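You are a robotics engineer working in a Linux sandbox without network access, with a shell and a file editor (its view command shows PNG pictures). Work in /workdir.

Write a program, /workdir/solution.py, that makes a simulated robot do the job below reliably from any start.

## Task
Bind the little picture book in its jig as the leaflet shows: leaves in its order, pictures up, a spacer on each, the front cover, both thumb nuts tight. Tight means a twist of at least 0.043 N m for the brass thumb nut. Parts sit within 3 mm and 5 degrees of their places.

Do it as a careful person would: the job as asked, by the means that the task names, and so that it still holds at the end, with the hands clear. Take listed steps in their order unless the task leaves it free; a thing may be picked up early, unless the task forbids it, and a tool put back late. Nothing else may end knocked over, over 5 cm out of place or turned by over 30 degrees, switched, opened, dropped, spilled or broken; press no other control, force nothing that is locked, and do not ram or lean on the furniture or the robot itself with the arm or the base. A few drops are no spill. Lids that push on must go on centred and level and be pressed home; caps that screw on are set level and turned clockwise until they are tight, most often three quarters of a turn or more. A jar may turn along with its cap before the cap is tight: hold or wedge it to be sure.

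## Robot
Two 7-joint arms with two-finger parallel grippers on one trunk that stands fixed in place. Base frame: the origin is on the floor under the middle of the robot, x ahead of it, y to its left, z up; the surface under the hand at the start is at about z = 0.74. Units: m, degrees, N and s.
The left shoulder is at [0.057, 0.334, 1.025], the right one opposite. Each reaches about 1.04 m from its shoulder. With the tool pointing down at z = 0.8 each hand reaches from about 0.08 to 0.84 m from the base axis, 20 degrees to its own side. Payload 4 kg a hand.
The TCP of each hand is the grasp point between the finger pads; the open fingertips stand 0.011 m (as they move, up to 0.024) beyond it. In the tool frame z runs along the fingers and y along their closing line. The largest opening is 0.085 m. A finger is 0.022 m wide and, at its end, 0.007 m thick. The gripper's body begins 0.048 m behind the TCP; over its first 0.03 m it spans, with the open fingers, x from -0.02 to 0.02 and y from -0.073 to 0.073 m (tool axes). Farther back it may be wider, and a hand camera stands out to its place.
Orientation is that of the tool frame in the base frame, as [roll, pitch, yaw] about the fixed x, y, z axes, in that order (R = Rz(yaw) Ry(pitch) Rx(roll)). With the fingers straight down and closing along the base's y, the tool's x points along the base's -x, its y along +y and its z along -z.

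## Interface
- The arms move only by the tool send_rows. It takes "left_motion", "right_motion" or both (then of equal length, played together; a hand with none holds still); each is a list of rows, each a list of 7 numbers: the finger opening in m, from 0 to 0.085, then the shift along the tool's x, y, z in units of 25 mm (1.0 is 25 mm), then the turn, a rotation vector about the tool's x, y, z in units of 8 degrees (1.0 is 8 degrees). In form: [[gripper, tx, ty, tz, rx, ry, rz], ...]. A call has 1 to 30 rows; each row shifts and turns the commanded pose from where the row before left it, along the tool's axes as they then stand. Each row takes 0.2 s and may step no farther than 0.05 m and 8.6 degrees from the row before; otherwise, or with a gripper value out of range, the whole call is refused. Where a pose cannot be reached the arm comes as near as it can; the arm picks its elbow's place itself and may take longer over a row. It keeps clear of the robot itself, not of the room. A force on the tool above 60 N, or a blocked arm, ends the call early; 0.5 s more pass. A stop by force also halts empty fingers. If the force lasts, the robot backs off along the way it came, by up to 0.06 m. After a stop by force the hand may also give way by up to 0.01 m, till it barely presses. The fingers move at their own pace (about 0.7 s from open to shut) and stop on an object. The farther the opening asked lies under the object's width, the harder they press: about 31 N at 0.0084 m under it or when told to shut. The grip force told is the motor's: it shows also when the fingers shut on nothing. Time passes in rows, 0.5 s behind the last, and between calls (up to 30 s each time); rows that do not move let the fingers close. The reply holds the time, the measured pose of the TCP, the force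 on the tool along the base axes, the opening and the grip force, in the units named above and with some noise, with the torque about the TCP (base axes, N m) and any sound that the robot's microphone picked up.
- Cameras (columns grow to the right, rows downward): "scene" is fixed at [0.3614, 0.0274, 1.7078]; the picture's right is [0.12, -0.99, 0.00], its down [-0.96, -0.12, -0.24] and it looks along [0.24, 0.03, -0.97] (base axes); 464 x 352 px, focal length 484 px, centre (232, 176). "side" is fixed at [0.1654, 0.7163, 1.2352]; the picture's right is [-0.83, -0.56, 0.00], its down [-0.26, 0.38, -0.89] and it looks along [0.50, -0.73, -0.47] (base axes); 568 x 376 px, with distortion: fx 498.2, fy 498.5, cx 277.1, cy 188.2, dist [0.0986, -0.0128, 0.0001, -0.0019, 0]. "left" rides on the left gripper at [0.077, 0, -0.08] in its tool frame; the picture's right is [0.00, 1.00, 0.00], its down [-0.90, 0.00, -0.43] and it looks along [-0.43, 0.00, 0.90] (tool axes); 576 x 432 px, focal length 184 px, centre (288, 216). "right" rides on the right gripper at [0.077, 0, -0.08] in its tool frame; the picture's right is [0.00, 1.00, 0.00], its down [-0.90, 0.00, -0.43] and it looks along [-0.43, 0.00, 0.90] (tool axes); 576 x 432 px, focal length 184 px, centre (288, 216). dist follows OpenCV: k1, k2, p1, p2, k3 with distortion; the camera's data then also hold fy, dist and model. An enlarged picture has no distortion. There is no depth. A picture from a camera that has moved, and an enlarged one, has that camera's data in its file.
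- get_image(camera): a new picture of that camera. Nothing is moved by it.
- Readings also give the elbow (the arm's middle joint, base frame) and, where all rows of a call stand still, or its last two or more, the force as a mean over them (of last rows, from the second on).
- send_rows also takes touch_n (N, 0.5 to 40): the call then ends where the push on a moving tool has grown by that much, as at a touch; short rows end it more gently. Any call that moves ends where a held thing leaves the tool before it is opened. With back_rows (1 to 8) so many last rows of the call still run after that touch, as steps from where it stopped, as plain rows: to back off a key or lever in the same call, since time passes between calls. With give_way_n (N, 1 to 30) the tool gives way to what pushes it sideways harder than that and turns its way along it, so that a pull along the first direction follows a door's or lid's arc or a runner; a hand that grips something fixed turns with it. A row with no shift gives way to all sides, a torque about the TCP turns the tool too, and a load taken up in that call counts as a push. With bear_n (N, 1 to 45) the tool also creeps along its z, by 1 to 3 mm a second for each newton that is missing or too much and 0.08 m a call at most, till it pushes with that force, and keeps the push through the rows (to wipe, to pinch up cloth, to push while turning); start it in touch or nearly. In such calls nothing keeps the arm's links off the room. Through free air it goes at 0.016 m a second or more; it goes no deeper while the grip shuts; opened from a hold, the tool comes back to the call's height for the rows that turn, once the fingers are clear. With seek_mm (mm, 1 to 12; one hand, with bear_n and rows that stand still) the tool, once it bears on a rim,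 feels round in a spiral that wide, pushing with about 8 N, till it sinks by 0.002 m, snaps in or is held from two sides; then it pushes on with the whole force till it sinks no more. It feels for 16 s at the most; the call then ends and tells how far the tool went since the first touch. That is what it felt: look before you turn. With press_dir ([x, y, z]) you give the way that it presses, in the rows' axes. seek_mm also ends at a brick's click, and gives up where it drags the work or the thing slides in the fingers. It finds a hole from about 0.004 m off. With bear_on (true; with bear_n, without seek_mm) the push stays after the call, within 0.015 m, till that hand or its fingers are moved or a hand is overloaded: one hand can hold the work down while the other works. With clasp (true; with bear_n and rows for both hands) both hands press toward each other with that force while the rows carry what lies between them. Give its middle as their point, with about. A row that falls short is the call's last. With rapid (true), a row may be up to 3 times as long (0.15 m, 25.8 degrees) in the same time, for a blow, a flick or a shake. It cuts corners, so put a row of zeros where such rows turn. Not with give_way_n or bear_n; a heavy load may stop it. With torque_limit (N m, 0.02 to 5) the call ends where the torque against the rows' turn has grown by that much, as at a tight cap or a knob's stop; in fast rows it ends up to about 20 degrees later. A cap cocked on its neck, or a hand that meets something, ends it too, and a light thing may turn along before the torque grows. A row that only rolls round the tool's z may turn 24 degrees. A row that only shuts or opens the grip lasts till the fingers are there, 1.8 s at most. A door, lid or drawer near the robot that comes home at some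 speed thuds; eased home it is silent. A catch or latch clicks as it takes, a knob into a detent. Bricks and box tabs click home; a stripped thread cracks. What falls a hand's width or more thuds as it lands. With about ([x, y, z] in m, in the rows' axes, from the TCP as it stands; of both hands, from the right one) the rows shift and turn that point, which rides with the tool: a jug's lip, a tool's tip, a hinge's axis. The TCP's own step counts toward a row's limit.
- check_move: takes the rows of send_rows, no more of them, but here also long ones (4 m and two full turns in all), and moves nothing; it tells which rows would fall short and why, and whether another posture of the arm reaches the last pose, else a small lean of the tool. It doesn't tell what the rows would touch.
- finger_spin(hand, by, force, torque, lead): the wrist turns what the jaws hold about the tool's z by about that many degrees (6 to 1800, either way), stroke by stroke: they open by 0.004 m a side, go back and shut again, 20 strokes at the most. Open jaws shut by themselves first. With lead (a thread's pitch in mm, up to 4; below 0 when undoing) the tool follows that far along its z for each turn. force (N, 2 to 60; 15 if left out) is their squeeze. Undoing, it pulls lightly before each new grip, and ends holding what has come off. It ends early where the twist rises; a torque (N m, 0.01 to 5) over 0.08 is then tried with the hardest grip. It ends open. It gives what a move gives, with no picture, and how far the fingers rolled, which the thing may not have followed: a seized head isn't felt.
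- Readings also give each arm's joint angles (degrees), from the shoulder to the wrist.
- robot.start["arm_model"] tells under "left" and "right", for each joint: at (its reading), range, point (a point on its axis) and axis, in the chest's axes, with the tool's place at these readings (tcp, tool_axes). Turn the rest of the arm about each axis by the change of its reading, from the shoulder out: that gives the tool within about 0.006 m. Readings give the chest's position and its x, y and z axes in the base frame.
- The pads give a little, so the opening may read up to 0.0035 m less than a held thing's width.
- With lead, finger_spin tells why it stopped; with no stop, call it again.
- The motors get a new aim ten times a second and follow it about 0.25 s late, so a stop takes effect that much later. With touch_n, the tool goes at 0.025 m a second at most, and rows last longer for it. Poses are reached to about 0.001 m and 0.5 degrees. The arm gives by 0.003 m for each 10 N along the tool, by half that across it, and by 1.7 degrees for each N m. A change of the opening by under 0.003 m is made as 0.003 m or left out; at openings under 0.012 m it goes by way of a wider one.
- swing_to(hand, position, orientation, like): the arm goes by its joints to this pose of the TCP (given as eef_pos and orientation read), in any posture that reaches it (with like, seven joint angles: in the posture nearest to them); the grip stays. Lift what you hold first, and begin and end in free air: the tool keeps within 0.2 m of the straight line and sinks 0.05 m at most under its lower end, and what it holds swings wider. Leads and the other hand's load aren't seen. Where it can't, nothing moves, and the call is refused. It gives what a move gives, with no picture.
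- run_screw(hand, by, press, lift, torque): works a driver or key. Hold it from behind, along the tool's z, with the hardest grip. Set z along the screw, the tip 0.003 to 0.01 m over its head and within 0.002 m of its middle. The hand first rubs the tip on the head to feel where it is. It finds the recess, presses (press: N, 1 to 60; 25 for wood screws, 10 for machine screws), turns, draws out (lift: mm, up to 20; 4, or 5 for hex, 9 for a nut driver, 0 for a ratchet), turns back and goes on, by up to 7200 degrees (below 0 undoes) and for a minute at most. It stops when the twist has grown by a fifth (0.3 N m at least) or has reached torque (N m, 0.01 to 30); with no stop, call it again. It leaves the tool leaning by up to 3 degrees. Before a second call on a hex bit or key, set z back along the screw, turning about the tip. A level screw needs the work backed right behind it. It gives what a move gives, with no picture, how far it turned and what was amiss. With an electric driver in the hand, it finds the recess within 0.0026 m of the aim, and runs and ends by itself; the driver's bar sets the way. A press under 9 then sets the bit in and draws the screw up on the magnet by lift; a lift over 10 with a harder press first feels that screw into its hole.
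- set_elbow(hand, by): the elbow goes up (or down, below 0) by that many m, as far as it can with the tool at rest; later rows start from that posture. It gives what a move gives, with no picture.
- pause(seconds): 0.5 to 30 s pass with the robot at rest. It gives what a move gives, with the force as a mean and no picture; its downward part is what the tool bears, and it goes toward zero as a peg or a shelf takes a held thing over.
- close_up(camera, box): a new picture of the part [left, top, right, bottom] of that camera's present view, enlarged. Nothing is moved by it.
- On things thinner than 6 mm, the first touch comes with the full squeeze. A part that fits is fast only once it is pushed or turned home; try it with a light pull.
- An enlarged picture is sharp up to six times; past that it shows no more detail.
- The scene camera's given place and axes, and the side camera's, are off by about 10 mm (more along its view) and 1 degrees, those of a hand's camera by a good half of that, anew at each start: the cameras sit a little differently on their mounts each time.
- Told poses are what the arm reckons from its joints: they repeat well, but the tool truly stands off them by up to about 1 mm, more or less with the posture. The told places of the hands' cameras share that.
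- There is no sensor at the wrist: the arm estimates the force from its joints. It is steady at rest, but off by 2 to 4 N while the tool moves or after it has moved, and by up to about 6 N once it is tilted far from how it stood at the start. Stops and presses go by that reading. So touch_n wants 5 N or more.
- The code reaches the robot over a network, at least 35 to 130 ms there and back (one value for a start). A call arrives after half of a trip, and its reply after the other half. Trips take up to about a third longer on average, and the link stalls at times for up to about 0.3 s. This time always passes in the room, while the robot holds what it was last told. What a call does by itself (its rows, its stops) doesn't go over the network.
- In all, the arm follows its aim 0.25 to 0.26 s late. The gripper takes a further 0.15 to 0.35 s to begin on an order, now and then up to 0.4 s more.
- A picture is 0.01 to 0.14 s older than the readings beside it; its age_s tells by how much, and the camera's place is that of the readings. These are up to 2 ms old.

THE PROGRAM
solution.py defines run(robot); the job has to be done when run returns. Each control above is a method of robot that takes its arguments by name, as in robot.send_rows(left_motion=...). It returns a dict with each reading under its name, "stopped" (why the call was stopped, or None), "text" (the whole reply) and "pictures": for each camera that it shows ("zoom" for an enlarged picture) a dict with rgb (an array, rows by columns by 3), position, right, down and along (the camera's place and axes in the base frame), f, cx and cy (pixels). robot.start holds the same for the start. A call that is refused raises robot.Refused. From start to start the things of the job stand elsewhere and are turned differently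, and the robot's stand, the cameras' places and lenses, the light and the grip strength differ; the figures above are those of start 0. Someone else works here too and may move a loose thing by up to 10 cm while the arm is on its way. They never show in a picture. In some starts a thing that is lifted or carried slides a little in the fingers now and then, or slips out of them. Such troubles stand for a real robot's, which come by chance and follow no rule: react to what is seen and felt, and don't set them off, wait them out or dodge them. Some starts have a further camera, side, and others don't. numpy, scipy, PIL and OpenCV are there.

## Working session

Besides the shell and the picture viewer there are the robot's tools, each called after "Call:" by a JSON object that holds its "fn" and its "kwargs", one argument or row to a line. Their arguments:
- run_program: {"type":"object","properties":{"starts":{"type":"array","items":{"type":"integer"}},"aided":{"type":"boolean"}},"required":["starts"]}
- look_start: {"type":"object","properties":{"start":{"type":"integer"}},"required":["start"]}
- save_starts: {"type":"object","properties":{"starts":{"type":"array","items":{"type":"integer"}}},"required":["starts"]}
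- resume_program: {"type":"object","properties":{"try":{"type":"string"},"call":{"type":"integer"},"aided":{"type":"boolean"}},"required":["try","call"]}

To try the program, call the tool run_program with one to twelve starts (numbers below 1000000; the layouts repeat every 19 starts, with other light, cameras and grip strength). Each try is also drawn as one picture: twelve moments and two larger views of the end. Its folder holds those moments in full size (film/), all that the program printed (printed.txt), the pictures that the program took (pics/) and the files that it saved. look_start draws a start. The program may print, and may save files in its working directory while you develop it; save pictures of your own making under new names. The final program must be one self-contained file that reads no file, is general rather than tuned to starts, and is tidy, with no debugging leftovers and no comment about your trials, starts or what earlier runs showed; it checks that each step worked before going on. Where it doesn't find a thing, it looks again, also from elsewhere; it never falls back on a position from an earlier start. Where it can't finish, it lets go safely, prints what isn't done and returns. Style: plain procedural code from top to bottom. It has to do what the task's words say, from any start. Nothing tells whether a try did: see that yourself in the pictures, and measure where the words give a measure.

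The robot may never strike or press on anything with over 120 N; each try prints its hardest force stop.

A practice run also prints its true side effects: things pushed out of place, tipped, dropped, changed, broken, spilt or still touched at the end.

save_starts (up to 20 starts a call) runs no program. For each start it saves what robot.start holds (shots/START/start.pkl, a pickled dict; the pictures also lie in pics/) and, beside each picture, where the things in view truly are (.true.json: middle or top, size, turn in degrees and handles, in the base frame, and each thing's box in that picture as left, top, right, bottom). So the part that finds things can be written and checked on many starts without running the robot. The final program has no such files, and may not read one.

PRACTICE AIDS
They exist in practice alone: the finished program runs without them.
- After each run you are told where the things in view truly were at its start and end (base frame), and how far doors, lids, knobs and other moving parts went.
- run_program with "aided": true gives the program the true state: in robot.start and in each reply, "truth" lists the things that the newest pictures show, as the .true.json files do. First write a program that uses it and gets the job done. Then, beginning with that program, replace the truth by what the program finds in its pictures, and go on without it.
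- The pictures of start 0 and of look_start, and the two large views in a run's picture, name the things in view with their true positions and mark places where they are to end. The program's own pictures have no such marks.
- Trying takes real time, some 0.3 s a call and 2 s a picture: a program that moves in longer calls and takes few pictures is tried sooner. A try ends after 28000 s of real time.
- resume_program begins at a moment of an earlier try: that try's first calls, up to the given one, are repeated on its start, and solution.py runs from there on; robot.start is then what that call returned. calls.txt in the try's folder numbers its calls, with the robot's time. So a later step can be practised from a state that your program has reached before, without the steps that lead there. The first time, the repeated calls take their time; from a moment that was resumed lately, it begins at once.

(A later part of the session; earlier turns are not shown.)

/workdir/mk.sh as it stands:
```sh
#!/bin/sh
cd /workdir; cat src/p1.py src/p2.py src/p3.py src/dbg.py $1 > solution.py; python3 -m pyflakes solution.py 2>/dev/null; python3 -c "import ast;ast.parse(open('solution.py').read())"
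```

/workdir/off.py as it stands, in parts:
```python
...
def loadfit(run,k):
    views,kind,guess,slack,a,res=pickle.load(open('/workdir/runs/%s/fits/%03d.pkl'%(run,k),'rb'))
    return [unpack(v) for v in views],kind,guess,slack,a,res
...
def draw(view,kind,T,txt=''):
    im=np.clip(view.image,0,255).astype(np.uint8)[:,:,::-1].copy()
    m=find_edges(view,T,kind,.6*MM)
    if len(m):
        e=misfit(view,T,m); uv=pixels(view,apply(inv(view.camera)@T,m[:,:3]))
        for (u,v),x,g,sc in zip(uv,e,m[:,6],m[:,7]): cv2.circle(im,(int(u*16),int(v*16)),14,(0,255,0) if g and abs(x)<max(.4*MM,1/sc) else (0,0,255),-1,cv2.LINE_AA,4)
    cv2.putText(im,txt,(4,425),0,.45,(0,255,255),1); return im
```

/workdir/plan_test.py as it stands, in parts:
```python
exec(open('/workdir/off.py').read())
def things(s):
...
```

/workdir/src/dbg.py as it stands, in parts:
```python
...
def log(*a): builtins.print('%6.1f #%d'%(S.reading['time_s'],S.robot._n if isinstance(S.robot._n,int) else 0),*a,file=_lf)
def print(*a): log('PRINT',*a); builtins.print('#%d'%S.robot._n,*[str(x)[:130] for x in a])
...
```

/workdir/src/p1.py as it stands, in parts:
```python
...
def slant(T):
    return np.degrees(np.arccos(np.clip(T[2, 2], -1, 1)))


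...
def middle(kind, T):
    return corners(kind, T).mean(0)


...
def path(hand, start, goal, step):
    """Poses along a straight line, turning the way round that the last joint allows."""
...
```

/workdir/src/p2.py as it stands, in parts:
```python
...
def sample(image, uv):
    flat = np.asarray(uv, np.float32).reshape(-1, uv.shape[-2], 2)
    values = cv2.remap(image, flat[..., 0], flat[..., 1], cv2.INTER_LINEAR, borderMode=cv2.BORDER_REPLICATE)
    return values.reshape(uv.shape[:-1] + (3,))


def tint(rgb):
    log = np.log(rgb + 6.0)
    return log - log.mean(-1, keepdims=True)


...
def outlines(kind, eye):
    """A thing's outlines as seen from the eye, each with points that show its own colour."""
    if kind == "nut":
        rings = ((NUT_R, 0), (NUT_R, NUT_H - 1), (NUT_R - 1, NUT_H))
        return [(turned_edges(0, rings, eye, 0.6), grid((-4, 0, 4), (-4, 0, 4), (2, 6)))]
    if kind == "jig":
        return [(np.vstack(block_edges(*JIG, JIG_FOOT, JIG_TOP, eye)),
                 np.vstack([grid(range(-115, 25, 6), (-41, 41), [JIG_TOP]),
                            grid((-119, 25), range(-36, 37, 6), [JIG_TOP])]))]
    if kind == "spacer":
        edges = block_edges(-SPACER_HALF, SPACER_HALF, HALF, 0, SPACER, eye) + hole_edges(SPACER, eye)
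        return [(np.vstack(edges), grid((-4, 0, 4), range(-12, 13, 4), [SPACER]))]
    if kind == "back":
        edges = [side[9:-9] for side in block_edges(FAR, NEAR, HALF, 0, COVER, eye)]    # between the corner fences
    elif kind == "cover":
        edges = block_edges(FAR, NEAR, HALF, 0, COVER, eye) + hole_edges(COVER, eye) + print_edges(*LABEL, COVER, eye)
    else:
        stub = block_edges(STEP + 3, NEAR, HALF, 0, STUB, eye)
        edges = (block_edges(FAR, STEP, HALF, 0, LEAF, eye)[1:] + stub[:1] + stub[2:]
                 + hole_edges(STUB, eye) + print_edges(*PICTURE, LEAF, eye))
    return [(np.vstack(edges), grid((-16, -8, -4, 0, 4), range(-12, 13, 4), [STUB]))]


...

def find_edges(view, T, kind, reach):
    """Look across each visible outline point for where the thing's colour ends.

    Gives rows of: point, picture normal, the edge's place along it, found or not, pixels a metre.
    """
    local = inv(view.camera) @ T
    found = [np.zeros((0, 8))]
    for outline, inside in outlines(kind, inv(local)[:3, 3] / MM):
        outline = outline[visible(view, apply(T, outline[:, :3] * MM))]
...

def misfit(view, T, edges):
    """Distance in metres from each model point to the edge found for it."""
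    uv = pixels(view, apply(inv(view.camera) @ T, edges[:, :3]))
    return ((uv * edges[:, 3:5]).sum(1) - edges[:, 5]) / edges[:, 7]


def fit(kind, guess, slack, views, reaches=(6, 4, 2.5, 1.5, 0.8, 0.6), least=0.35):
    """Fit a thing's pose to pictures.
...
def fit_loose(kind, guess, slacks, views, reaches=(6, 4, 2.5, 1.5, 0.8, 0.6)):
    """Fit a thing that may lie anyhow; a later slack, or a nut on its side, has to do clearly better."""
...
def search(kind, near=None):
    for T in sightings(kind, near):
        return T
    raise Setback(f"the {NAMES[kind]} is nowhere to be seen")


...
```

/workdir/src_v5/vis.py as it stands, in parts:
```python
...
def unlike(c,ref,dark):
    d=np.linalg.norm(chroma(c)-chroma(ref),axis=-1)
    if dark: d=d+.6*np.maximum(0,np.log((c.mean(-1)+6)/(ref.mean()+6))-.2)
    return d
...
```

```bash
cd /workdir && python3 - <<'EOF'
import pickle,numpy as np
np.set_printoptions(precision=3,suppress=True)
d=pickle.load(open('shots/0/start.pkl','rb'))
a=d['arm_model']['right']
for k,v in a.items(): print(k,np.array(v))
EOF
sed -n 474,478p runs/038_start81/calls.txt | cut -c1-600; sh() { awk -v a=$2 -v b=$3 '{n=substr($2,2)+0} n>=a && n<=b' runs/038_start$1/log.txt | cut -c1-175; echo; }; sh 80 594 643 | grep " mv r" | cut -c1-100
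```

```text
at [ -9.37  30.03 -45.88  77.4   21.36  81.27 144.22]
range [[-175.  175.]
 [-126.  126.]
 [-175.  175.]
 [   2.  145.]
 [-175.  175.]
 [-117.  117.]
 [-175.  175.]]
point [[ 0.06  -0.33  -0.128]
 [ 0.059 -0.335  0.   ]
 [ 0.162 -0.359  0.182]
 [ 0.263 -0.371  0.367]
 [ 0.427 -0.245  0.337]
 [ 0.511 -0.184  0.321]
 [ 0.512 -0.184  0.154]]
axis [[ 0.     0.     1.   ]
 [ 0.163  0.987  0.   ]
 [-0.494  0.082 -0.866]
 [-0.5    0.788  0.359]
 [-0.802 -0.578  0.151]
 [-0.585  0.811 -0.001]
 [-0.001  0.     1.   ]]
slides [False False False False False False False]
tcp [ 0.512 -0.184  0.012]
tool_axes [[-1.     0.    -0.001]
 [ 0.     1.    -0.   ]
 [ 0.001 -0.    -1.   ]]
474 520.7 s send_rows
475 526.0 s send_rows
476 526.8 s send_rows
477 527.5 s send_rows
478 528.4 s send_rows
 671.6 #595   mv r 2 (604.3 -187.9 828.0|179.9 15.0 -3.3) err [ 0.29 -0.5  -0.46] F [-1.8, -0.1, -2.
 673.9 #596   mv r 8 (539.8 -246.0 827.2|179.8 -43.1 0.2) err [-0.06 -0.71  0.41] F [3.2, 5.3, -1.9]
 674.9 #597   mv r 2 (540.2 -246.0 780.9|179.8 -43.0 0.2) err [ 0.34 -0.71 -0.47] F [3.7, 3.0, -0.2]
 676.9 #598   mv r 6 (540.3 -246.3 765.7|179.7 -43.0 0.2) err [ 0.44 -1.01 -0.17] F [5.5, 6.1, 0.3] 
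 678.3 #599   mv r 2 (540.3 -246.3 765.7|179.7 -43.0 0.2) err [ 0.4  -0.91 -0.15] F [5.9, 6.1, 0.4] 
 680.4 #600   mv r 7 (539.6 -245.4 831.4|179.8 -43.0 0.2) err [-0.34  0.09 -0.4 ] F [4.0, 4.2, -2.0]
 682.7 #602   mv r 4 (539.8 -245.6 934.5|180.0 -43.0 0.1) err [-0.11 -0.12 -0.3 ] F [3.1, 6.0, -1.1]
 685.7 #603   mv r 12 (360.0 -400.8 1009.8|-179.9 -0.2 50.0) err [ 0.  -0.8 -0.2] F [0.9, 0.3, -0.1]
 689.5 #605   mv r 14 (603.9 -130.6 931.9|179.9 0.3 20.0) err [-0.3   0.27 -1.74] F [0.1, 1.7, -2.0]
 690.7 #606   mv r 3 (604.0 -130.3 877.5|179.9 0.1 20.1) err [-0.2   0.57 -0.33] F [-1.4, 1.6, 0.5] 
 691.5 #607   mv r 1 (603.9 -130.6 877.3|179.9 0.2 20.1) err [-0.28  0.22 -0.5 ] F [-1.1, 1.6, 0.3] 
 692.5 #609   mv r 1 (604.1 -130.4 873.0|179.9 0.2 20.1) err [-0.23  0.49 -0.79] F [0.4, 2.6, -1.1] 
 693.4 #610   mv r 1 (604.2 -130.5 873.1|179.9 0.2 20.1) err [-0.11  0.34 -0.61] F [0.3, 2.6, -1.1] 
 695.4 #612   mv r 5 (679.0 -64.6 835.2|179.8 0.0 2.6) err [-1.83 -1.17 -0.82] F [-0.9, 0.7, -1.7] w
 696.2 #613   mv r 1 (678.8 -64.2 835.5|179.9 -0.1 2.7) err [-1.85 -0.65 -0.44] F [-0.8, 0.8, -1.5] 
 700.2 #615   mv r 16 (678.9 -64.8 835.8|179.7 -0.1 98.4) err [-2.15 -1.02 -0.09] F [-0.3, -0.4, -0.
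 702.0 #617   mv r 4 (678.7 -64.9 932.9|179.9 0.0 98.3) err [-2.13 -1.02 -0.76] F [-0.1, -0.1, -1.4]
 705.0 #618   mv r 12 (496.0 -256.1 933.4|-179.7 -0.6 9.5) err [-1.32 -0.98 -0.24] F [-1.1, 1.3, -1.
 706.0 #619   mv r 2 (496.8 -256.6 899.0|179.9 0.1 9.5) err [-0.52 -1.48 -1.  ] F [-0.3, 1.6, -1.0] 
 706.9 #620   mv r 1 (497.0 -256.1 899.6|179.9 0.0 9.5) err [-0.26 -0.83 -0.3 ] F [0.1, 1.6, -1.1] w
 708.8 #624   mv r 2 (487.0 -255.9 853.3|179.9 0.1 10.1) err [-0.89 -0.97 -0.64] F [0.9, 1.7, -1.7] 
 709.6 #625   mv r 1 (487.0 -256.0 853.5|179.9 0.0 10.0) err [-0.8  -0.97 -0.38] F [0.9, 1.6, -1.9] 
 711.1 #627   mv r 3 (477.4 -196.6 853.8|179.7 0.0 10.0) err [-0.4  -0.82 -0.14] F [0.1, 0.9, -1.4] 
 712.0 #628   mv r 1 (477.5 -196.8 853.8|179.9 0.0 10.0) err [-0.26 -0.94 -0.13] F [0.0, 1.2, -1.4] 
 713.8 #630   mv r 5 (497.7 -315.0 853.7|-179.9 0.1 10.1) err [-0.27 -0.93 -0.24] F [1.6, 1.3, -2.4]
 714.7 #631   mv r 1 (497.7 -314.8 853.7|179.9 0.0 10.0) err [-0.25 -0.63 -0.22] F [1.0, 1.4, -2.1] 
 716.2 #633   mv r 3 (488.1 -255.1 855.5|179.8 0.0 9.6) err [-0.24 -0.51 -0.94] F [1.0, 0.4, -0.7] w
 717.0 #634   mv r 1 (488.1 -255.2 855.7|180.0 0.0 9.6) err [-0.22 -0.56 -0.64] F [1.0, 0.2, -0.6] w
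 718.0 #636   mv r 1 (488.1 -255.2 855.6|180.0 0.0 9.6) err [-0.2  -0.5  -0.68] F [1.0, 0.3, -0.7] w
 720.1 #638   mv r 7 (603.8 -130.9 877.1|179.9 0.4 20.1) err [-0.53 -0.01 -0.84] F [0.8, 1.9, -1.8] 
 721.0 #639   mv r 1 (603.5 -131.1 877.2|180.0 0.1 20.1) err [-0.78 -0.21 -0.65] F [0.9, 2.5, -1.2] 
 722.0 #641   mv r 1 (603.7 -131.3 873.9|180.0 0.1 20.1) err [-0.36 -0.3  -0.  ] F [0.9, 1.0, -0.7] 
 722.8 #642   mv r 1 (603.7 -131.3 873.8|180.0 0.1 20.1) err [-0.33 -0.27 -0.1 ] F [0.8, 1.1, -0.7] 
```

```bash
cd /workdir && sh() { awk -v a=$2 -v b=$3 '{n=substr($2,2)+0} n>=a && n<=b' runs/038_start$1/log.txt | cut -c1-165; echo; }; sh 86 864 1500 | grep -v " mv \| fit\|wide\|STATE\|NUT gap None\|PLAN nut" | awk '/TIP/{printf "%s %s%s%s%s %s %s ",$2,$4,$5,$6,$7,$(NF-1),$NF; next} /NUTZ/{print $4,$5,$6; next} {print}' | cut -c1-150
```

```text
 914.8 #864 TRUTH [('brass thumb nut', [0.65, -0.106, 0.746], -160.0, 180), ('brass thumb nut', [0.714, -0.009, 0.79], 67.0, 90)]
 914.8 #864 PRINT Setback: the right hand was stopped: the held thing left the tool (harness)
 956.8 #905 EXAMINED nut ('(650.5 -106.4 752.7|180.0 0.0 -0.0)', 'axis', array([-0., -0., -1.]))
 963.1 #907 TAKE fetch_home nut right (650.5 -106.4 752.7|180.0 0.0 -0.0) grip (-6.3 0.6 -13.6|-0.0 -15.0 174.7) w 13.6
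(552.2 -119.5 754.1|171.5
 979.8 #917 RELEASE nut (552.2 -119.5 754.1|171.5 57.8 -159.9) slant 122
1012.2 #958 EXAMINED nut ('(549.8 -129.3 747.7|177.3 90.0 -155.2)', 'axis', array([ 0.89,  0.46, -0.  ]))
1015.3 #960 TAKE fetch_home nut right (549.8 -129.3 747.7|177.3 90.0 -155.2) grip (-18.8 0.0 12.7|180.0 -65.0 -0.0) w 13.6
1021.4 #966 PRINT Setback: the thumb nut cannot be made out in the fingers
(554.3 -117.7 746.1|0.1
1028.2 #970 RELEASE nut (554.3 -117.7 746.1|0.1 22.2 29.7) slant 22
1071.0 #1008 EXAMINED nut ('(551.6 -120.2 740.2|0.0 0.0 0.0)', 'axis', array([ 0., -0.,  1.]))
1080.4 #1017 TAKE pick_nut nut right (551.4 -120.5 740.2|-0.0 -0.0 -0.0) grip (0.0 3.1 28.9|180.0 -15.0 -90.0) w 13.6
#1028 [0.-0.10. z 791.00 (727.8 -12.2 795.8|-0.1
#1036 [0.1-0.20. z 791.13 (726.0 -11.6 795.9|-0.4
#1044 [-0.30.10.] z 791.23 (729.2 -13.4 795.5|-0.0
#1052 [0.2-0.10. z 791.13 (727.5 -12.6 795.6|-0.3
#1060 [0.10.10.] z 791.25 (725.6 -11.4 795.6|0.1
#1068 [-0.10.0.] z 791.11 (726.9 -12.1 795.4|-0.1
1128.6 #1071 PRINT Setback: the thumb nut does not go on the post
(554.8 -116.9 740.6|0.5
1134.7 #1075 RELEASE nut (554.8 -116.9 740.6|0.5 -0.0 120.1) slant 0
1178.0 #1113 EXAMINED nut ('(555.2 -117.4 740.4|0.0 0.0 -0.0)', 'axis', array([ 0., -0.,  1.]))
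1185.4 #1122 TAKE pick_nut nut right (555.1 -117.5 740.4|-0.0 -0.0 0.0) grip (-3.1 0.0 28.9|180.0 -15.0 0.0) w 13.6
#1133 [-0.30.10.] z 790.80 (728.6 -11.8 795.0|-0.5
#1143 [0.30.50.] z 791.19 (726.7 -12.3 795.5|-0.1
#1151 [-0.20.20.] z 791.10 (726.3 -12.3 795.6|0.1
#1159 [-0.10.10.] z 791.08 (726.6 -11.9 795.3|-0.0
#1167 [0.0.30.] z 791.19 (730.6 -13.4 795.0|-0.7
#1175 [0.0.40.] z 791.13 (726.5 -11.4 794.8|0.1
1235.8 #1178 PRINT Setback: the thumb nut does not go on the post
(555.0 -116.7 739.8|0.3
1241.9 #1182 RELEASE nut (555.0 -116.7 739.8|0.3 0.1 30.1) slant 0
1284.1 #1220 EXAMINED nut ('(555.2 -117.4 740.3|-0.0 0.0 -0.0)', 'axis', array([0., 0., 1.]))
1292.5 #1229 TAKE pick_nut nut right (555.0 -117.5 740.3|-0.0 -0.0 0.0) grip (-2.2 2.2 28.9|180.0 -15.0 -45.0) w 13.6
#1240 [-0.20.20.] z 790.93 (726.3 -11.8 792.1|-0.0
#1248 [0.0.50.] z 792.11 (730.3 -12.5 789.3|-0.0
1327.9 #1260 NUT gap 5.01
1338.6 #1266 NUT gap 5.34
1408.8 #1300 NUT gap 3.76
1478.8 #1334 NUT gap 2.50
1549.2 #1368 NUT gap 0.77
1619.4 #1402 NUT gap 0.16
1620.7 #1403 STEP 20.0
1668.0 #1458 EXAMINED nut ('(746.6 22.6 746.9|-2.5 90.0 172.4)', 'axis', array([-1.  ,  0.09,  0.  ]))
1668.0 #1458 COAX nut (746.6 22.6 746.9|-2.5 90.0 172.4)
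1713.0 #1488 EXAMINED nut ('(747.0 26.9 746.8|3.1 90.0 174.3)', 'axis', array([-0.99,  0.15,  0.  ]))
1713.0 #1488 PRINT Setback: there is no room for the fingers beside the thumb nut
```

```bash
cd /workdir && cat > /tmp/t7.py <<'EOF'
exec(open('/workdir/off.py').read())
import re,warnings; warnings.filterwarnings('ignore')
ims=[]
for run,a,b,p in (('038_start86',658,860,(714,-9)),('038_start91',1104,1280,(636,-120))):
    seen=set(); k=0
    for l in open('runs/%s/log.txt'%run):
        m=re.search(r'#(\d+) fit(\d+) (spot|examine) nut q \S+ n \d+ \((\S+) (\S+) ',l)
        if m and a<int(m[1])<b and m[1] not in seen and np.hypot(float(m[4])-p[0],float(m[5])-p[1])<40:
            seen.add(m[1]); views,kind,g,sl,aa,T=loadfit(run,int(m[2]))
            r=fit_loose('nut',g,[sl] if m[3]=='examine' else [(20,20,2,.1,.1,.1),(40,40,40,.1,.1,.1)],views,*aa)
            print(run,m[1],m[2],m[3],'%.2f'%r.quality,middle('nut',r.pose)*1e3,'%.0f'%slant(r.pose))
            im=cv2.resize(draw(views[-1],'nut',r.pose),(288,216),interpolation=cv2.INTER_AREA); cv2.putText(im,'%s %.2f %d z%d'%(m[2],r.quality,slant(r.pose),middle('nut',r.pose)[2]*1e3),(2,208),0,.5,(255,0,0),1)
            k+=1
            if k<=12: ims.append(im)
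ims+=[0*ims[0]]*(-len(ims)%6)
cv2.imwrite('/tmp/a.png',np.vstack([np.hstack(ims[i:i+6]) for i in range(0,len(ims),6)]))
EOF
python3 /tmp/t7.py
```

```text
038_start86 679 237 spot 0.50 [709.45  -7.69 744.37] 90
038_start86 684 254 spot 0.68 [712.    -7.75 769.24] 90
038_start86 689 278 spot 0.62 [713.46  -8.47 780.75] 90
038_start86 697 311 spot 0.46 [718.06 -25.47 746.27] 90
038_start86 701 327 spot 0.72 [716.94 -18.19 767.64] 90
038_start86 706 351 spot 0.66 [716.26 -14.36 777.21] 90
038_start86 713 383 spot 0.49 [697.09   8.41 744.77] 90
038_start86 718 400 spot 0.42 [703.95   1.86 763.14] 90
038_start86 723 424 spot 0.57 [712.85  -6.16 783.99] 90
038_start86 731 465 spot 0.32 [750.15  -3.24 743.74] 90
038_start86 733 480 spot 0.25 [699.04 -36.2  742.29] 90
038_start86 735 496 spot 0.24 [698.86 -25.21 742.61] 90
038_start86 738 504 spot 0.25 [739.95  -7.21 763.1 ] 0
038_start86 741 528 spot 0.28 [685.64 -30.46 762.88] 90
038_start86 745 544 spot 0.53 [716.94  -9.22 787.38] 90
038_start86 755 585 spot 0.61 [725.6  -36.25 744.01] 90
038_start86 758 609 spot 0.33 [722.24 -14.16 742.99] 90
038_start86 762 625 spot 0.51 [721.82 -27.33 759.57] 90
038_start86 767 649 spot 0.68 [713.29  -9.38 790.57] 90
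038_start86 768 657 spot 0.29 [714.07   6.28 782.81] 90
038_start86 774 667 spot 0.42 [732.31  15.21 757.25] 0
038_start86 781 706 spot 0.41 [728.91   9.98 762.88] 0
038_start86 788 746 spot 0.34 [716.54  -8.42 782.87] 0
038_start86 797 787 spot 0.32 [706.97 -21.86 743.67] 90
038_start86 802 811 spot 0.47 [742.57   1.95 764.68] 90
038_start86 804 827 spot 0.28 [689.32 -31.17 763.  ] 90
038_start86 809 851 spot 0.64 [716.84  -8.78 789.04] 90
038_start86 825 884 spot 0.61 [719.04 -14.62 749.83] 90
038_start86 832 924 spot 0.66 [718.56 -12.71 759.2 ] 90
038_start86 839 964 spot 0.36 [715.57  -8.78 782.84] 0
038_start91 1124 404 spot 0.62 [ 633.11 -122.06  742.46] 0
038_start91 1129 428 spot 0.71 [ 631.11 -123.96  736.82] 0
038_start91 1133 444 spot 0.39 [ 647.1  -107.48  782.97] 0
038_start91 1137 452 spot 0.51 [ 634.06 -125.37  743.07] 90
038_start91 1142 476 spot 0.45 [ 639.59 -111.64  762.62] 90
038_start91 1146 492 spot 0.38 [641.75 -98.93 782.27] 90
038_start91 1151 508 spot 0.34 [ 631.41 -118.98  743.93] 90
038_start91 1155 524 spot 0.30 [ 641.76 -119.38  763.92] 90
038_start91 1160 548 spot 0.29 [ 651.74 -119.96  783.02] 90
038_start91 1164 556 spot 0.32 [ 633.99 -122.74  741.93] 90
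038_start91 1171 596 spot 0.36 [ 626.67 -117.72  760.8 ] 90
038_start91 1178 636 spot 0.34 [ 618.56 -112.48  782.04] 90
038_start91 1187 676 spot 0.38 [ 636.53 -125.95  744.86] 90
038_start91 1194 716 spot 0.45 [ 637.81 -108.77  763.05] 90
038_start91 1201 756 spot 0.38 [638.96 -88.05 785.  ] 90
038_start91 1210 796 spot 0.38 [ 633.82 -119.81  741.23] 90
038_start91 1218 844 spot 0.34 [ 629.8  -127.96  761.45] 90
038_start91 1225 884 spot 0.30 [ 625.71 -136.21  782.4 ] 90
038_start91 1232 916 spot 0.33 [ 634.93 -121.34  741.21] 90
038_start91 1239 956 spot 0.21 [ 624.27 -122.69  763.  ] 0
038_start91 1246 996 spot 0.24 [ 612.05 -122.64  782.97] 0
038_start91 1263 1044 spot 0.51 [ 636.54 -122.    746.78] 90
038_start91 1270 1084 spot 0.46 [ 639.66 -112.88  761.98] 90
038_start91 1278 1132 spot 0.50 [ 642.64 -100.14  783.11] 90
```

View /tmp/a.png

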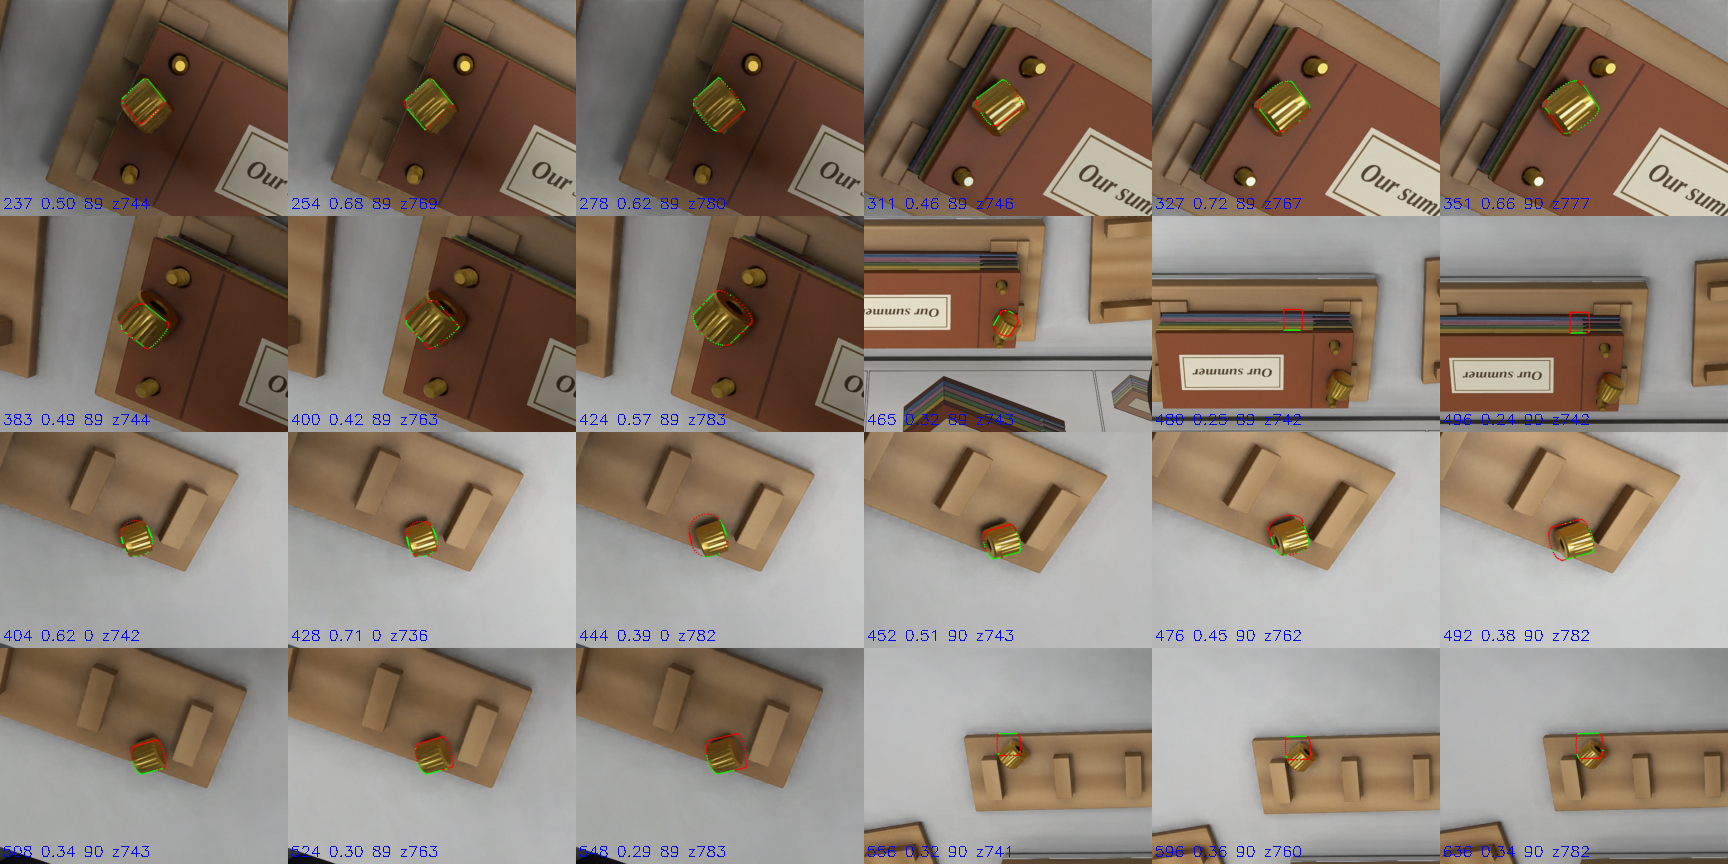

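```bash
cd /workdir && cat > /tmp/t8.py <<'EOF'
src=open('/workdir/off.py').read()
exec(src)
import re,warnings,random; warnings.filterwarnings('ignore')
from multiprocessing import Pool
p2=open('src/p2.py').read(); fe=p2[p2.index('def find_edges'):p2.index('def misfit')]
A='        if kind == "spacer":\n            unlike +='
V={'old':fe,
 'red':fe.replace(A,'        if brass:\n            unlike += 4*np.maximum(0,tint(profile)@(0.38,-1,0))\n'+A),
 'min':fe.replace(A,'        if brass:\n            unlike = np.minimum.accumulate(unlike[:,::-1],1)[:,::-1]\n'+A),
 'both':fe.replace(A,'        if brass:\n            unlike += 4*np.maximum(0,tint(profile)@(0.38,-1,0))\n            unlike = np.minimum.accumulate(unlike[:,::-1],1)[:,::-1]\n'+A)}
jobs={}
for d in sorted(glob.glob('runs/0[23]*')):
    if not os.path.exists(d+'/log.txt'): continue
    seen=set()
    for l in open(d+'/log.txt'):
        m=re.search(r'#(\d+) fit(\d+) (in_hand|pick_nut|nut_on_post|examine|spot) nut q \S+ n \d+ \((\S+) (\S+) ',l)
        if m and m[1] not in seen:
            seen.add(m[1]); c=m[3]; n=int(m[1]); x,y=float(m[4]),float(m[5])
            if c=='spot':
                if d.endswith('038_start86') and 658<n<720 and np.hypot(x-714,y+9)<40: c='oncover'
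                elif d.endswith('038_start91') and 1104<n<1162 and np.hypot(x-636,y+120)<40: c='onwood'
                else: continue
            if c=='examine' and d[5:8]<'036': continue
            jobs.setdefault(c,[]).append((d[5:],int(m[2]),c))
def f(j):
    try: views,kind,g,sl,a,T=loadfit(*j[:2])
    except Exception: return None
    if j[2]=='examine' and len(views)<3: return None
    out=[]
    for k,v in V.items():
        exec(v,globals())
        r=fit_loose('nut',g,[(20,20,2,.1,.1,.1),(40,40,40,.1,.1,.1)],views) if j[2][:2]=='on' else fit_loose('nut',g,[sl],views,*a) if j[2]=='examine' else fit('nut',g,sl,views,*a)
        out.append((r.quality,*middle('nut',r.pose)*1e3,slant(r.pose)))
    return j,np.array(out)
random.seed(0); R={}
with Pool(os.cpu_count()) as p:
    for c,js in jobs.items():
        js=random.sample(js,min(len(js),240 if c!='examine' else 100)); o=[x for x in p.map(f,js) if x]; R[c]=o; a=np.array([x[1] for x in o]); print(c,len(a))
        for i,k in enumerate(V):
            d=norm(a[:,i,1:4]-a[:,0,1:4],axis=1); print('   %-5s q'%k,np.percentile(a[:,i,0],[0,5,25,50,100]),'d',np.percentile(d,[50,90,100]))
pickle.dump(R,open('/tmp/R.pkl','wb'))
EOF
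time python3 /tmp/t8.py
```

```text
in_hand 240
   old   q [0.   0.67 0.83 0.91 1.  ] d [0. 0. 0.]
   red   q [0.   0.   0.73 0.87 1.  ] d [0.03 0.2  1.32]
   min   q [0.   0.63 0.79 0.91 1.  ] d [0.   0.07 2.6 ]
   both  q [0.   0.   0.71 0.87 1.  ] d [0.03 0.2  1.02]
nut_on_post 240
   old   q [0.   0.   0.   0.67 0.92] d [0. 0. 0.]
   red   q [0.   0.   0.   0.52 0.85] d [0.09 0.62 2.19]
   min   q [0.   0.   0.   0.63 0.85] d [0.04 0.29 2.2 ]
   both  q [0.   0.   0.   0.51 0.85] d [0.09 0.57 1.84]
pick_nut 116
   old   q [0.43 0.72 0.95 1.   1.  ] d [0. 0. 0.]
   red   q [0.42 0.73 0.86 0.96 1.  ] d [0.03 0.06 0.17]
   min   q [0.47 0.69 0.95 1.   1.  ] d [0.   0.   0.18]
   both  q [0.42 0.71 0.87 0.96 1.  ] d [0.03 0.06 0.17]
examine 37
   old   q [0.25 0.6  0.74 0.81 0.98] d [0. 0. 0.]
   red   q [0.26 0.58 0.72 0.79 0.92] d [0.08 0.27 1.85]
   min   q [0.3  0.58 0.75 0.81 0.98] d [0.   0.12 6.63]
   both  q [0.28 0.58 0.73 0.78 0.92] d [0.09 0.38 5.36]
oncover 8
   old   q [0.42 0.43 0.48 0.56 0.72] d [0. 0. 0.]
   red   q [0.49 0.5  0.6  0.65 0.8 ] d [1.49 5.79 6.4 ]
   min   q [0.33 0.35 0.43 0.53 0.75] d [ 1.12  8.6  16.59]
   both  q [0.46 0.48 0.52 0.63 0.79] d [1.46 5.28 7.37]
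onwood 9
   old   q [0.29 0.29 0.34 0.39 0.71] d [0. 0. 0.]
   red   q [0.41 0.42 0.66 0.7  0.86] d [ 6.68 30.68 51.71]
   min   q [0.29 0.3  0.33 0.38 0.71] d [0.1  0.6  0.65]
   both  q [0.31 0.34 0.66 0.7  0.87] d [ 6.2  29.55 51.29]
real	1m47.967s
user	3m23.593s
sys	0m1.549s
```

```bash
cd /workdir && wc -l src/*.py && cat src/p1.py
```

```text
   84 src/dbg.py
   33 src/drop.py
   24 src/e10.py
    8 src/e11.py
   39 src/e12.py
   14 src/e13.py
   22 src/e14.py
   12 src/e15.py
   15 src/e3.py
   10 src/e4.py
   11 src/e5.py
   10 src/e6.py
   26 src/e7.py
    8 src/e8.py
   22 src/e9.py
  317 src/p1.py
  540 src/p2.py
  764 src/p3.py
   12 src/res.py
  124 src/vis.py
 2095 total
"""Bind the picture book in its jig, guided by the two hand cameras.

Poses are 4 x 4 matrices in metres; the sizes of the parts are in millimetres.
A flat part's frame lies on its underside midway between its holes, with x toward
the punched end. The jig's frame is that of a leaf lying on the back cover.
A nut's frame lies in the middle of its open end.
"""
from functools import lru_cache
from itertools import product
from types import SimpleNamespace

import cv2
import numpy as np
from numpy.linalg import inv, norm
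from scipy.optimize import least_squares
from scipy.spatial.transform import Rotation

MM = 0.001
TABLE = 0.74
REST = TABLE + 0.014
HANDS = ("left", "right")
SIDE = {"left": 1, "right": -1}
MID_HEADING = {"left": -50, "right": 50}    # camera direction at the middle of the last joint's range
REACH = 0.728                               # shoulder to wrist, with the elbow still bent
CLEAR = TABLE + 0.062                       # just above the posts and nuts

LEAVES = ("blue", "pink", "green", "yellow")
NAMES = {"jig": "jig", "spacer": "spacer", "cover": "front cover", "back": "back cover", "nut": "thumb nut",
         **{colour: colour + " leaf" for colour in LEAVES}}
NEAR, FAR, STEP, HALF = 11.0, -105.0, -12.0, 28.0
HOLE_Y, HOLE_R = 20.0, 3.25
STUB, LEAF, SPACER, COVER = 2.0, 4.5, 2.2, 4.0
SPACER_HALF = 10.5
STACK = len(LEAVES) * LEAF
PICTURE = (-97.3, -21.0, 22.6)
LABEL = (-92.4, -30.0, 13.1)
JIG = (-122.7, 28.7, 44.8)
JIG_TOP, JIG_FOOT = -4.0, -17.0
POST_R, POST_TOP = 2.5, 29.3
NUT_R, NUT_H = 6.8, 12.0
PITCH, THREAD = 0.8, 4.8                    # a nut's travel in one turn, and from the tip down to the cover
SEATED = 3.2                                # the most that a nut on the cover can seem to be above it
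TIGHT = 0.08                                # N m, well over what the job asks
STROKE = 96                                 # degrees that a leaning hand turns a nut at a time
PAD = 11.0                                  # half the width of a finger
ROOM = 370                                  # the table is free this far to either side of the jig
LEANS = (-25, 45)                           # how far the hand can lean with its fingertips on the table
GAP = 0.007                                 # how much wider than a flat part the fingers open

# The board and the ridges that a waiting part lies on, as boxes in its frame.
SPACER_REST = [((-16, -26, -14), (16, 26, -8)), ((-5, -14, -8), (5, 14, 0))]
LEAF_REST = [((-98, -24, -14), (-2, 24, -8)), ((-87, -17, -8), (-77, 17, 0)), ((-23, -17, -8), (-13, 17, 0))]

# Log chromaticity of each material against the white table.
TINT = {
    "blue": (-0.30, 0.02, 0.28), "pink": (0.16, -0.15, -0.01), "green": (-0.09, 0.20, -0.11),
    "yellow": (0.29, 0.18, -0.47), "cover": (0.45, -0.05, -0.40), "back": (0.45, -0.05, -0.40),
    "jig": (0.24, 0.04, -0.28), "nut": (0.40, 0.19, -0.59), "spacer": (0.0, 0.0, 0.0),
}

S = SimpleNamespace()


class Setback(Exception):
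    """A step did not work as planned."""


# ---------------------------------------------------------------- geometry

def pose(R=np.eye(3), p=(0, 0, 0)):
    T = np.eye(4)
    T[:3, :3], T[:3, 3] = R, p
    return T


def shift(x=0.0, y=0.0, z=0.0):
    return pose(p=(x, y, z))


def rot(axis, degrees):
    return Rotation.from_euler(axis, degrees, degrees=True).as_matrix()


def nudge(v):
    return pose(Rotation.from_rotvec(v[3:]).as_matrix(), v[:3])


def apply(T, points):
    return np.asarray(points, float) @ T[:3, :3].T + T[:3, 3]


def grid(xs, ys, zs):
    return np.array(list(product(xs, ys, zs)), float)


def circle(count):
    angles = (np.arange(count) + 0.5) * 2 * np.pi / count
    return np.stack([np.cos(angles), np.sin(angles), 0 * angles], 1)


def yaw_of(T):
    return np.degrees(np.arctan2(T[1, 0], T[0, 0]))


def slant(T):
    return np.degrees(np.arccos(np.clip(T[2, 2], -1, 1)))


def level(T):
    return pose(rot("z", yaw_of(T)), T[:3, 3])


def downward(heading, lean=0.0):
    """Fingers down, the camera toward heading, the wrist leaning away from the camera."""
    return rot("z", heading) @ rot("y", -lean) @ rot("x", 180)


def heading_of(hand, T):
    heading = np.degrees(np.arctan2(T[0, 1], -T[1, 1]))
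    return MID_HEADING[hand] + (heading - MID_HEADING[hand] + 180) % 360 - 180


def fingertip(opening):
    """How far the fingertips stand beyond the TCP at this opening, in mm."""
    return np.sqrt(57.15 ** 2 - (opening / MM / 2 - 5.4) ** 2) - 32.7


def fingertips(T, opening):
    half = opening / MM / 2
    return apply(T, grid((-PAD, PAD), (-half, half), [fingertip(opening)]) * MM)


def bounds(kind):
    """The box around a part, in mm."""
    if kind == "jig":
        return np.array([[JIG[0], -JIG[2], JIG_FOOT], [JIG[1], JIG[2], POST_TOP]])
    if kind == "nut":
        return np.array([[-NUT_R, -NUT_R, 0], [NUT_R, NUT_R, NUT_H]])
    if kind == "spacer":
        return np.array([[-SPACER_HALF, -HALF, 0], [SPACER_HALF, HALF, SPACER]])
    return np.array([[FAR, -HALF, 0], [NEAR, HALF, LEAF if kind in LEAVES else COVER]])


def corners(kind, T, margin=0.0):
    return apply(T, grid(*(bounds(kind) + [[-margin], [margin]]).T) * MM)


def middle(kind, T):
    return corners(kind, T).mean(0)


def end_for_end(kind, T):
    return T @ pose(rot("z", 180), (bounds(kind)[:, 0].sum() * MM, 0, 0))


def both_ways(kind, T):
    """The poses that come to the same for a flat part."""
    return [T, end_for_end(kind, T)] if kind == "spacer" else [T]


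def turned_nut(T, R=np.eye(3)):
    """The pose of a nut with the same middle, upright or turned as given."""
    return pose(R, middle("nut", T)) @ shift(z=-NUT_H / 2 * MM)


# ---------------------------------------------------------------- moving

def tool(hand):
    R = Rotation.from_euler("xyz", S.reading[hand + "_orientation"], degrees=True).as_matrix()
    return pose(R, S.reading[hand + "_eef_pos"])


def opening(hand):
    return S.reading[hand + "_grip_width"]


def stretch(hand, T):
    return norm(apply(T, (0, 0, -S.hand_length)) - S.shoulder[hand])


def drawn_in(hand, T):
    """This pose, drawn toward the shoulder if the arm is too short for it."""
    arm = apply(T, (0, 0, -S.hand_length)) - S.shoulder[hand]
    share = np.sqrt((REACH + 0.002) ** 2 - arm[2] ** 2) / norm(arm[:2])
    return shift(*arm[:2] * min(0.0, share - 1)) @ T


def path(hand, start, goal, step):
    """Poses along a straight line, turning the way round that the last joint allows."""
    h0, h1 = heading_of(hand, start), heading_of(hand, goal)
    R0 = rot("z", -h0) @ start[:3, :3]
    turn = Rotation.from_matrix(rot("z", -h1) @ goal[:3, :3] @ R0.T).as_rotvec()
    way = goal[:3, 3] - start[:3, 3]
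    count = int(np.ceil(max(norm(way) / step, (abs(h1 - h0) + np.degrees(norm(turn))) / 8, 1)))
    return [pose(rot("z", h0 + s * (h1 - h0)) @ Rotation.from_rotvec(s * turn).as_matrix() @ R0,
                 start[:3, 3] + s * way) for s in np.arange(1, count + 1) / count]


def follow(hand, poses, **options):
    """Send the hand through these poses; gives the reason if it stopped early."""
    for first in range(0, len(poses), 30):
        chain = [S.aim[hand]] + poses[first:first + 30]
        rows = []
        for a, b in zip(chain, chain[1:]):
            d = inv(a) @ b
            turn = Rotation.from_matrix(d[:3, :3]).as_rotvec(degrees=True)
            rows.append([float(v) for v in (S.jaw[hand], *(d[:3, 3] / 0.025), *(turn / 8))])
        S.reading = S.robot.send_rows(**{hand + "_motion": rows}, **options)
        now, goal = tool(hand), chain[-1]
        off = inv(goal) @ now
        near = norm(off[:3, 3]) < 0.003 and Rotation.from_matrix(off[:3, :3]).magnitude() < 0.03
        if S.reading["stopped"] or not near:
            S.aim[hand] = now
        else:
            S.aim[hand] = goal @ nudge(0.1 * np.r_[off[:3, 3], Rotation.from_matrix(off[:3, :3]).as_rotvec()])
        if S.reading["stopped"]:
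            return S.reading["stopped"]
    return None


def move(hand, goal, step=0.027):
    """Go to a pose through free air."""
    goal = drawn_in(hand, goal)
    for _ in range(3):
        stopped = follow(hand, [drawn_in(hand, T) for T in path(hand, S.aim[hand], goal, step)])
        if stopped:
            raise Setback(f"the {hand} hand was stopped: {stopped}")
        if norm((S.aim[hand] - goal)[:3, 3]) < 0.001 and np.abs(S.aim[hand] - goal).max() < 0.02:
            return
    raise Setback(f"the {hand} hand falls short of its aim")


def creep(hand, goal, step=0.003, touch=6):
    """Go slowly toward a pose until something is felt; gives how far short it ended."""
    stopped = follow(hand, path(hand, S.aim[hand], goal, step), touch_n=touch)
    short = norm(tool(hand)[:3, 3] - goal[:3, 3])
    if short > 0.002 and not stopped:       # the touch came so late that the arm still presses toward the goal
        S.aim[hand] = goal
        follow(hand, [tool(hand)])
    return short


def set_jaw(hand, width):
    S.jaw[hand] = float(np.clip(width, 0, 0.085))
    follow(hand, [S.aim[hand]] * 2)


def raised(hand, T, height):
    """This pose, lifted if need be till the fingertips and their load are at that height."""
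    points = fingertips(T, 0.03)
    if S.held and S.held.hand == hand:
        points = np.vstack([points, corners(S.held.kind, T @ S.held.pose)])
    return shift(z=max(0.0, height - points[:, 2].min())) @ T


def travel(hand, goal, height=CLEAR):
    """Up to a safe height, across, and down to the goal."""
    for stop in (raised(hand, S.aim[hand], height), raised(hand, goal, height), goal):
        if np.abs(stop - S.aim[hand]).max() > 0.002:
            move(hand, stop)


def steer(hand, goal, lead_in):
    """Come down on a pose from a little above; gives the aim that makes up for the joints' friction."""
    move(hand, shift(z=lead_in) @ goal)
    move(hand, goal, 0.003)
    return pose(p=goal[:3, 3] - tool(hand)[:3, 3]) @ S.aim[hand]


def parking(hand):
    return pose(downward(MID_HEADING[hand]), (0.36, 0.40 * SIDE[hand], TABLE + 0.27))


def park(hand):
    if norm(S.aim[hand][:3, 3] - parking(hand)[:3, 3]) > 0.01:
        travel(hand, parking(hand), TABLE + 0.17)


def use(hand):
    """Make room for this hand by parking the other."""
    park(HANDS[1 - HANDS.index(hand)])


def possible(hand, T):
    """Is this pose within the arm's reach and clear of the table and the leaflet?"""
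    bulk = apply(T, np.vstack([grid((60, 100), (-20, 20), (-62, -100)), grid([95], (-50, 50), [-130]),
                               grid((-55, 20), (-30, 30), [-60]), grid([0], (-73, 73), [-30])]) * MM)
    across, _, above = apply(inv(S.leaflet), bulk).T
    return (stretch(hand, T) < REACH and abs(heading_of(hand, T) - MID_HEADING[hand]) < 150
            and bulk[:, 2].min() > TABLE + 0.03 and not np.any((abs(across) < 0.225) & (above < 0.012)))


def strain(hand, stops):
    """How awkward these poses are for an arm; infinite if one cannot be taken."""
    if not all(stretch(hand, T) < REACH for T in stops) or not all(possible(hand, T) for T in stops):
        return np.inf
    longest = max(stretch(hand, T) for T in stops)
    twist = max(abs(heading_of(hand, T) - MID_HEADING[hand]) for T in stops)
    return twist / 60 + 30 * longest + 600 * max(0.0, longest - 0.705)


def ranked(options):
    """The options whose cost, their first item, is finite, cheapest first."""
    return sorted((option for option in options if np.isfinite(option[0])), key=lambda option: option[0])


def unfold(hand):
    """Park an arm with its elbow out and every joint far from its ends."""
    goal = parking(hand)
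    angles = Rotation.from_matrix(goal[:3, :3]).as_euler("xyz", degrees=True)
    try:
        S.reading = S.robot.swing_to(hand=hand, position=goal[:3, 3].tolist(), orientation=angles.tolist(),
                                     like=[-60, 25, -70, 105, 25, 70, 0])
    except S.robot.Refused:
        travel(hand, goal, TABLE + 0.2)
    S.aim[hand] = tool(hand)
```

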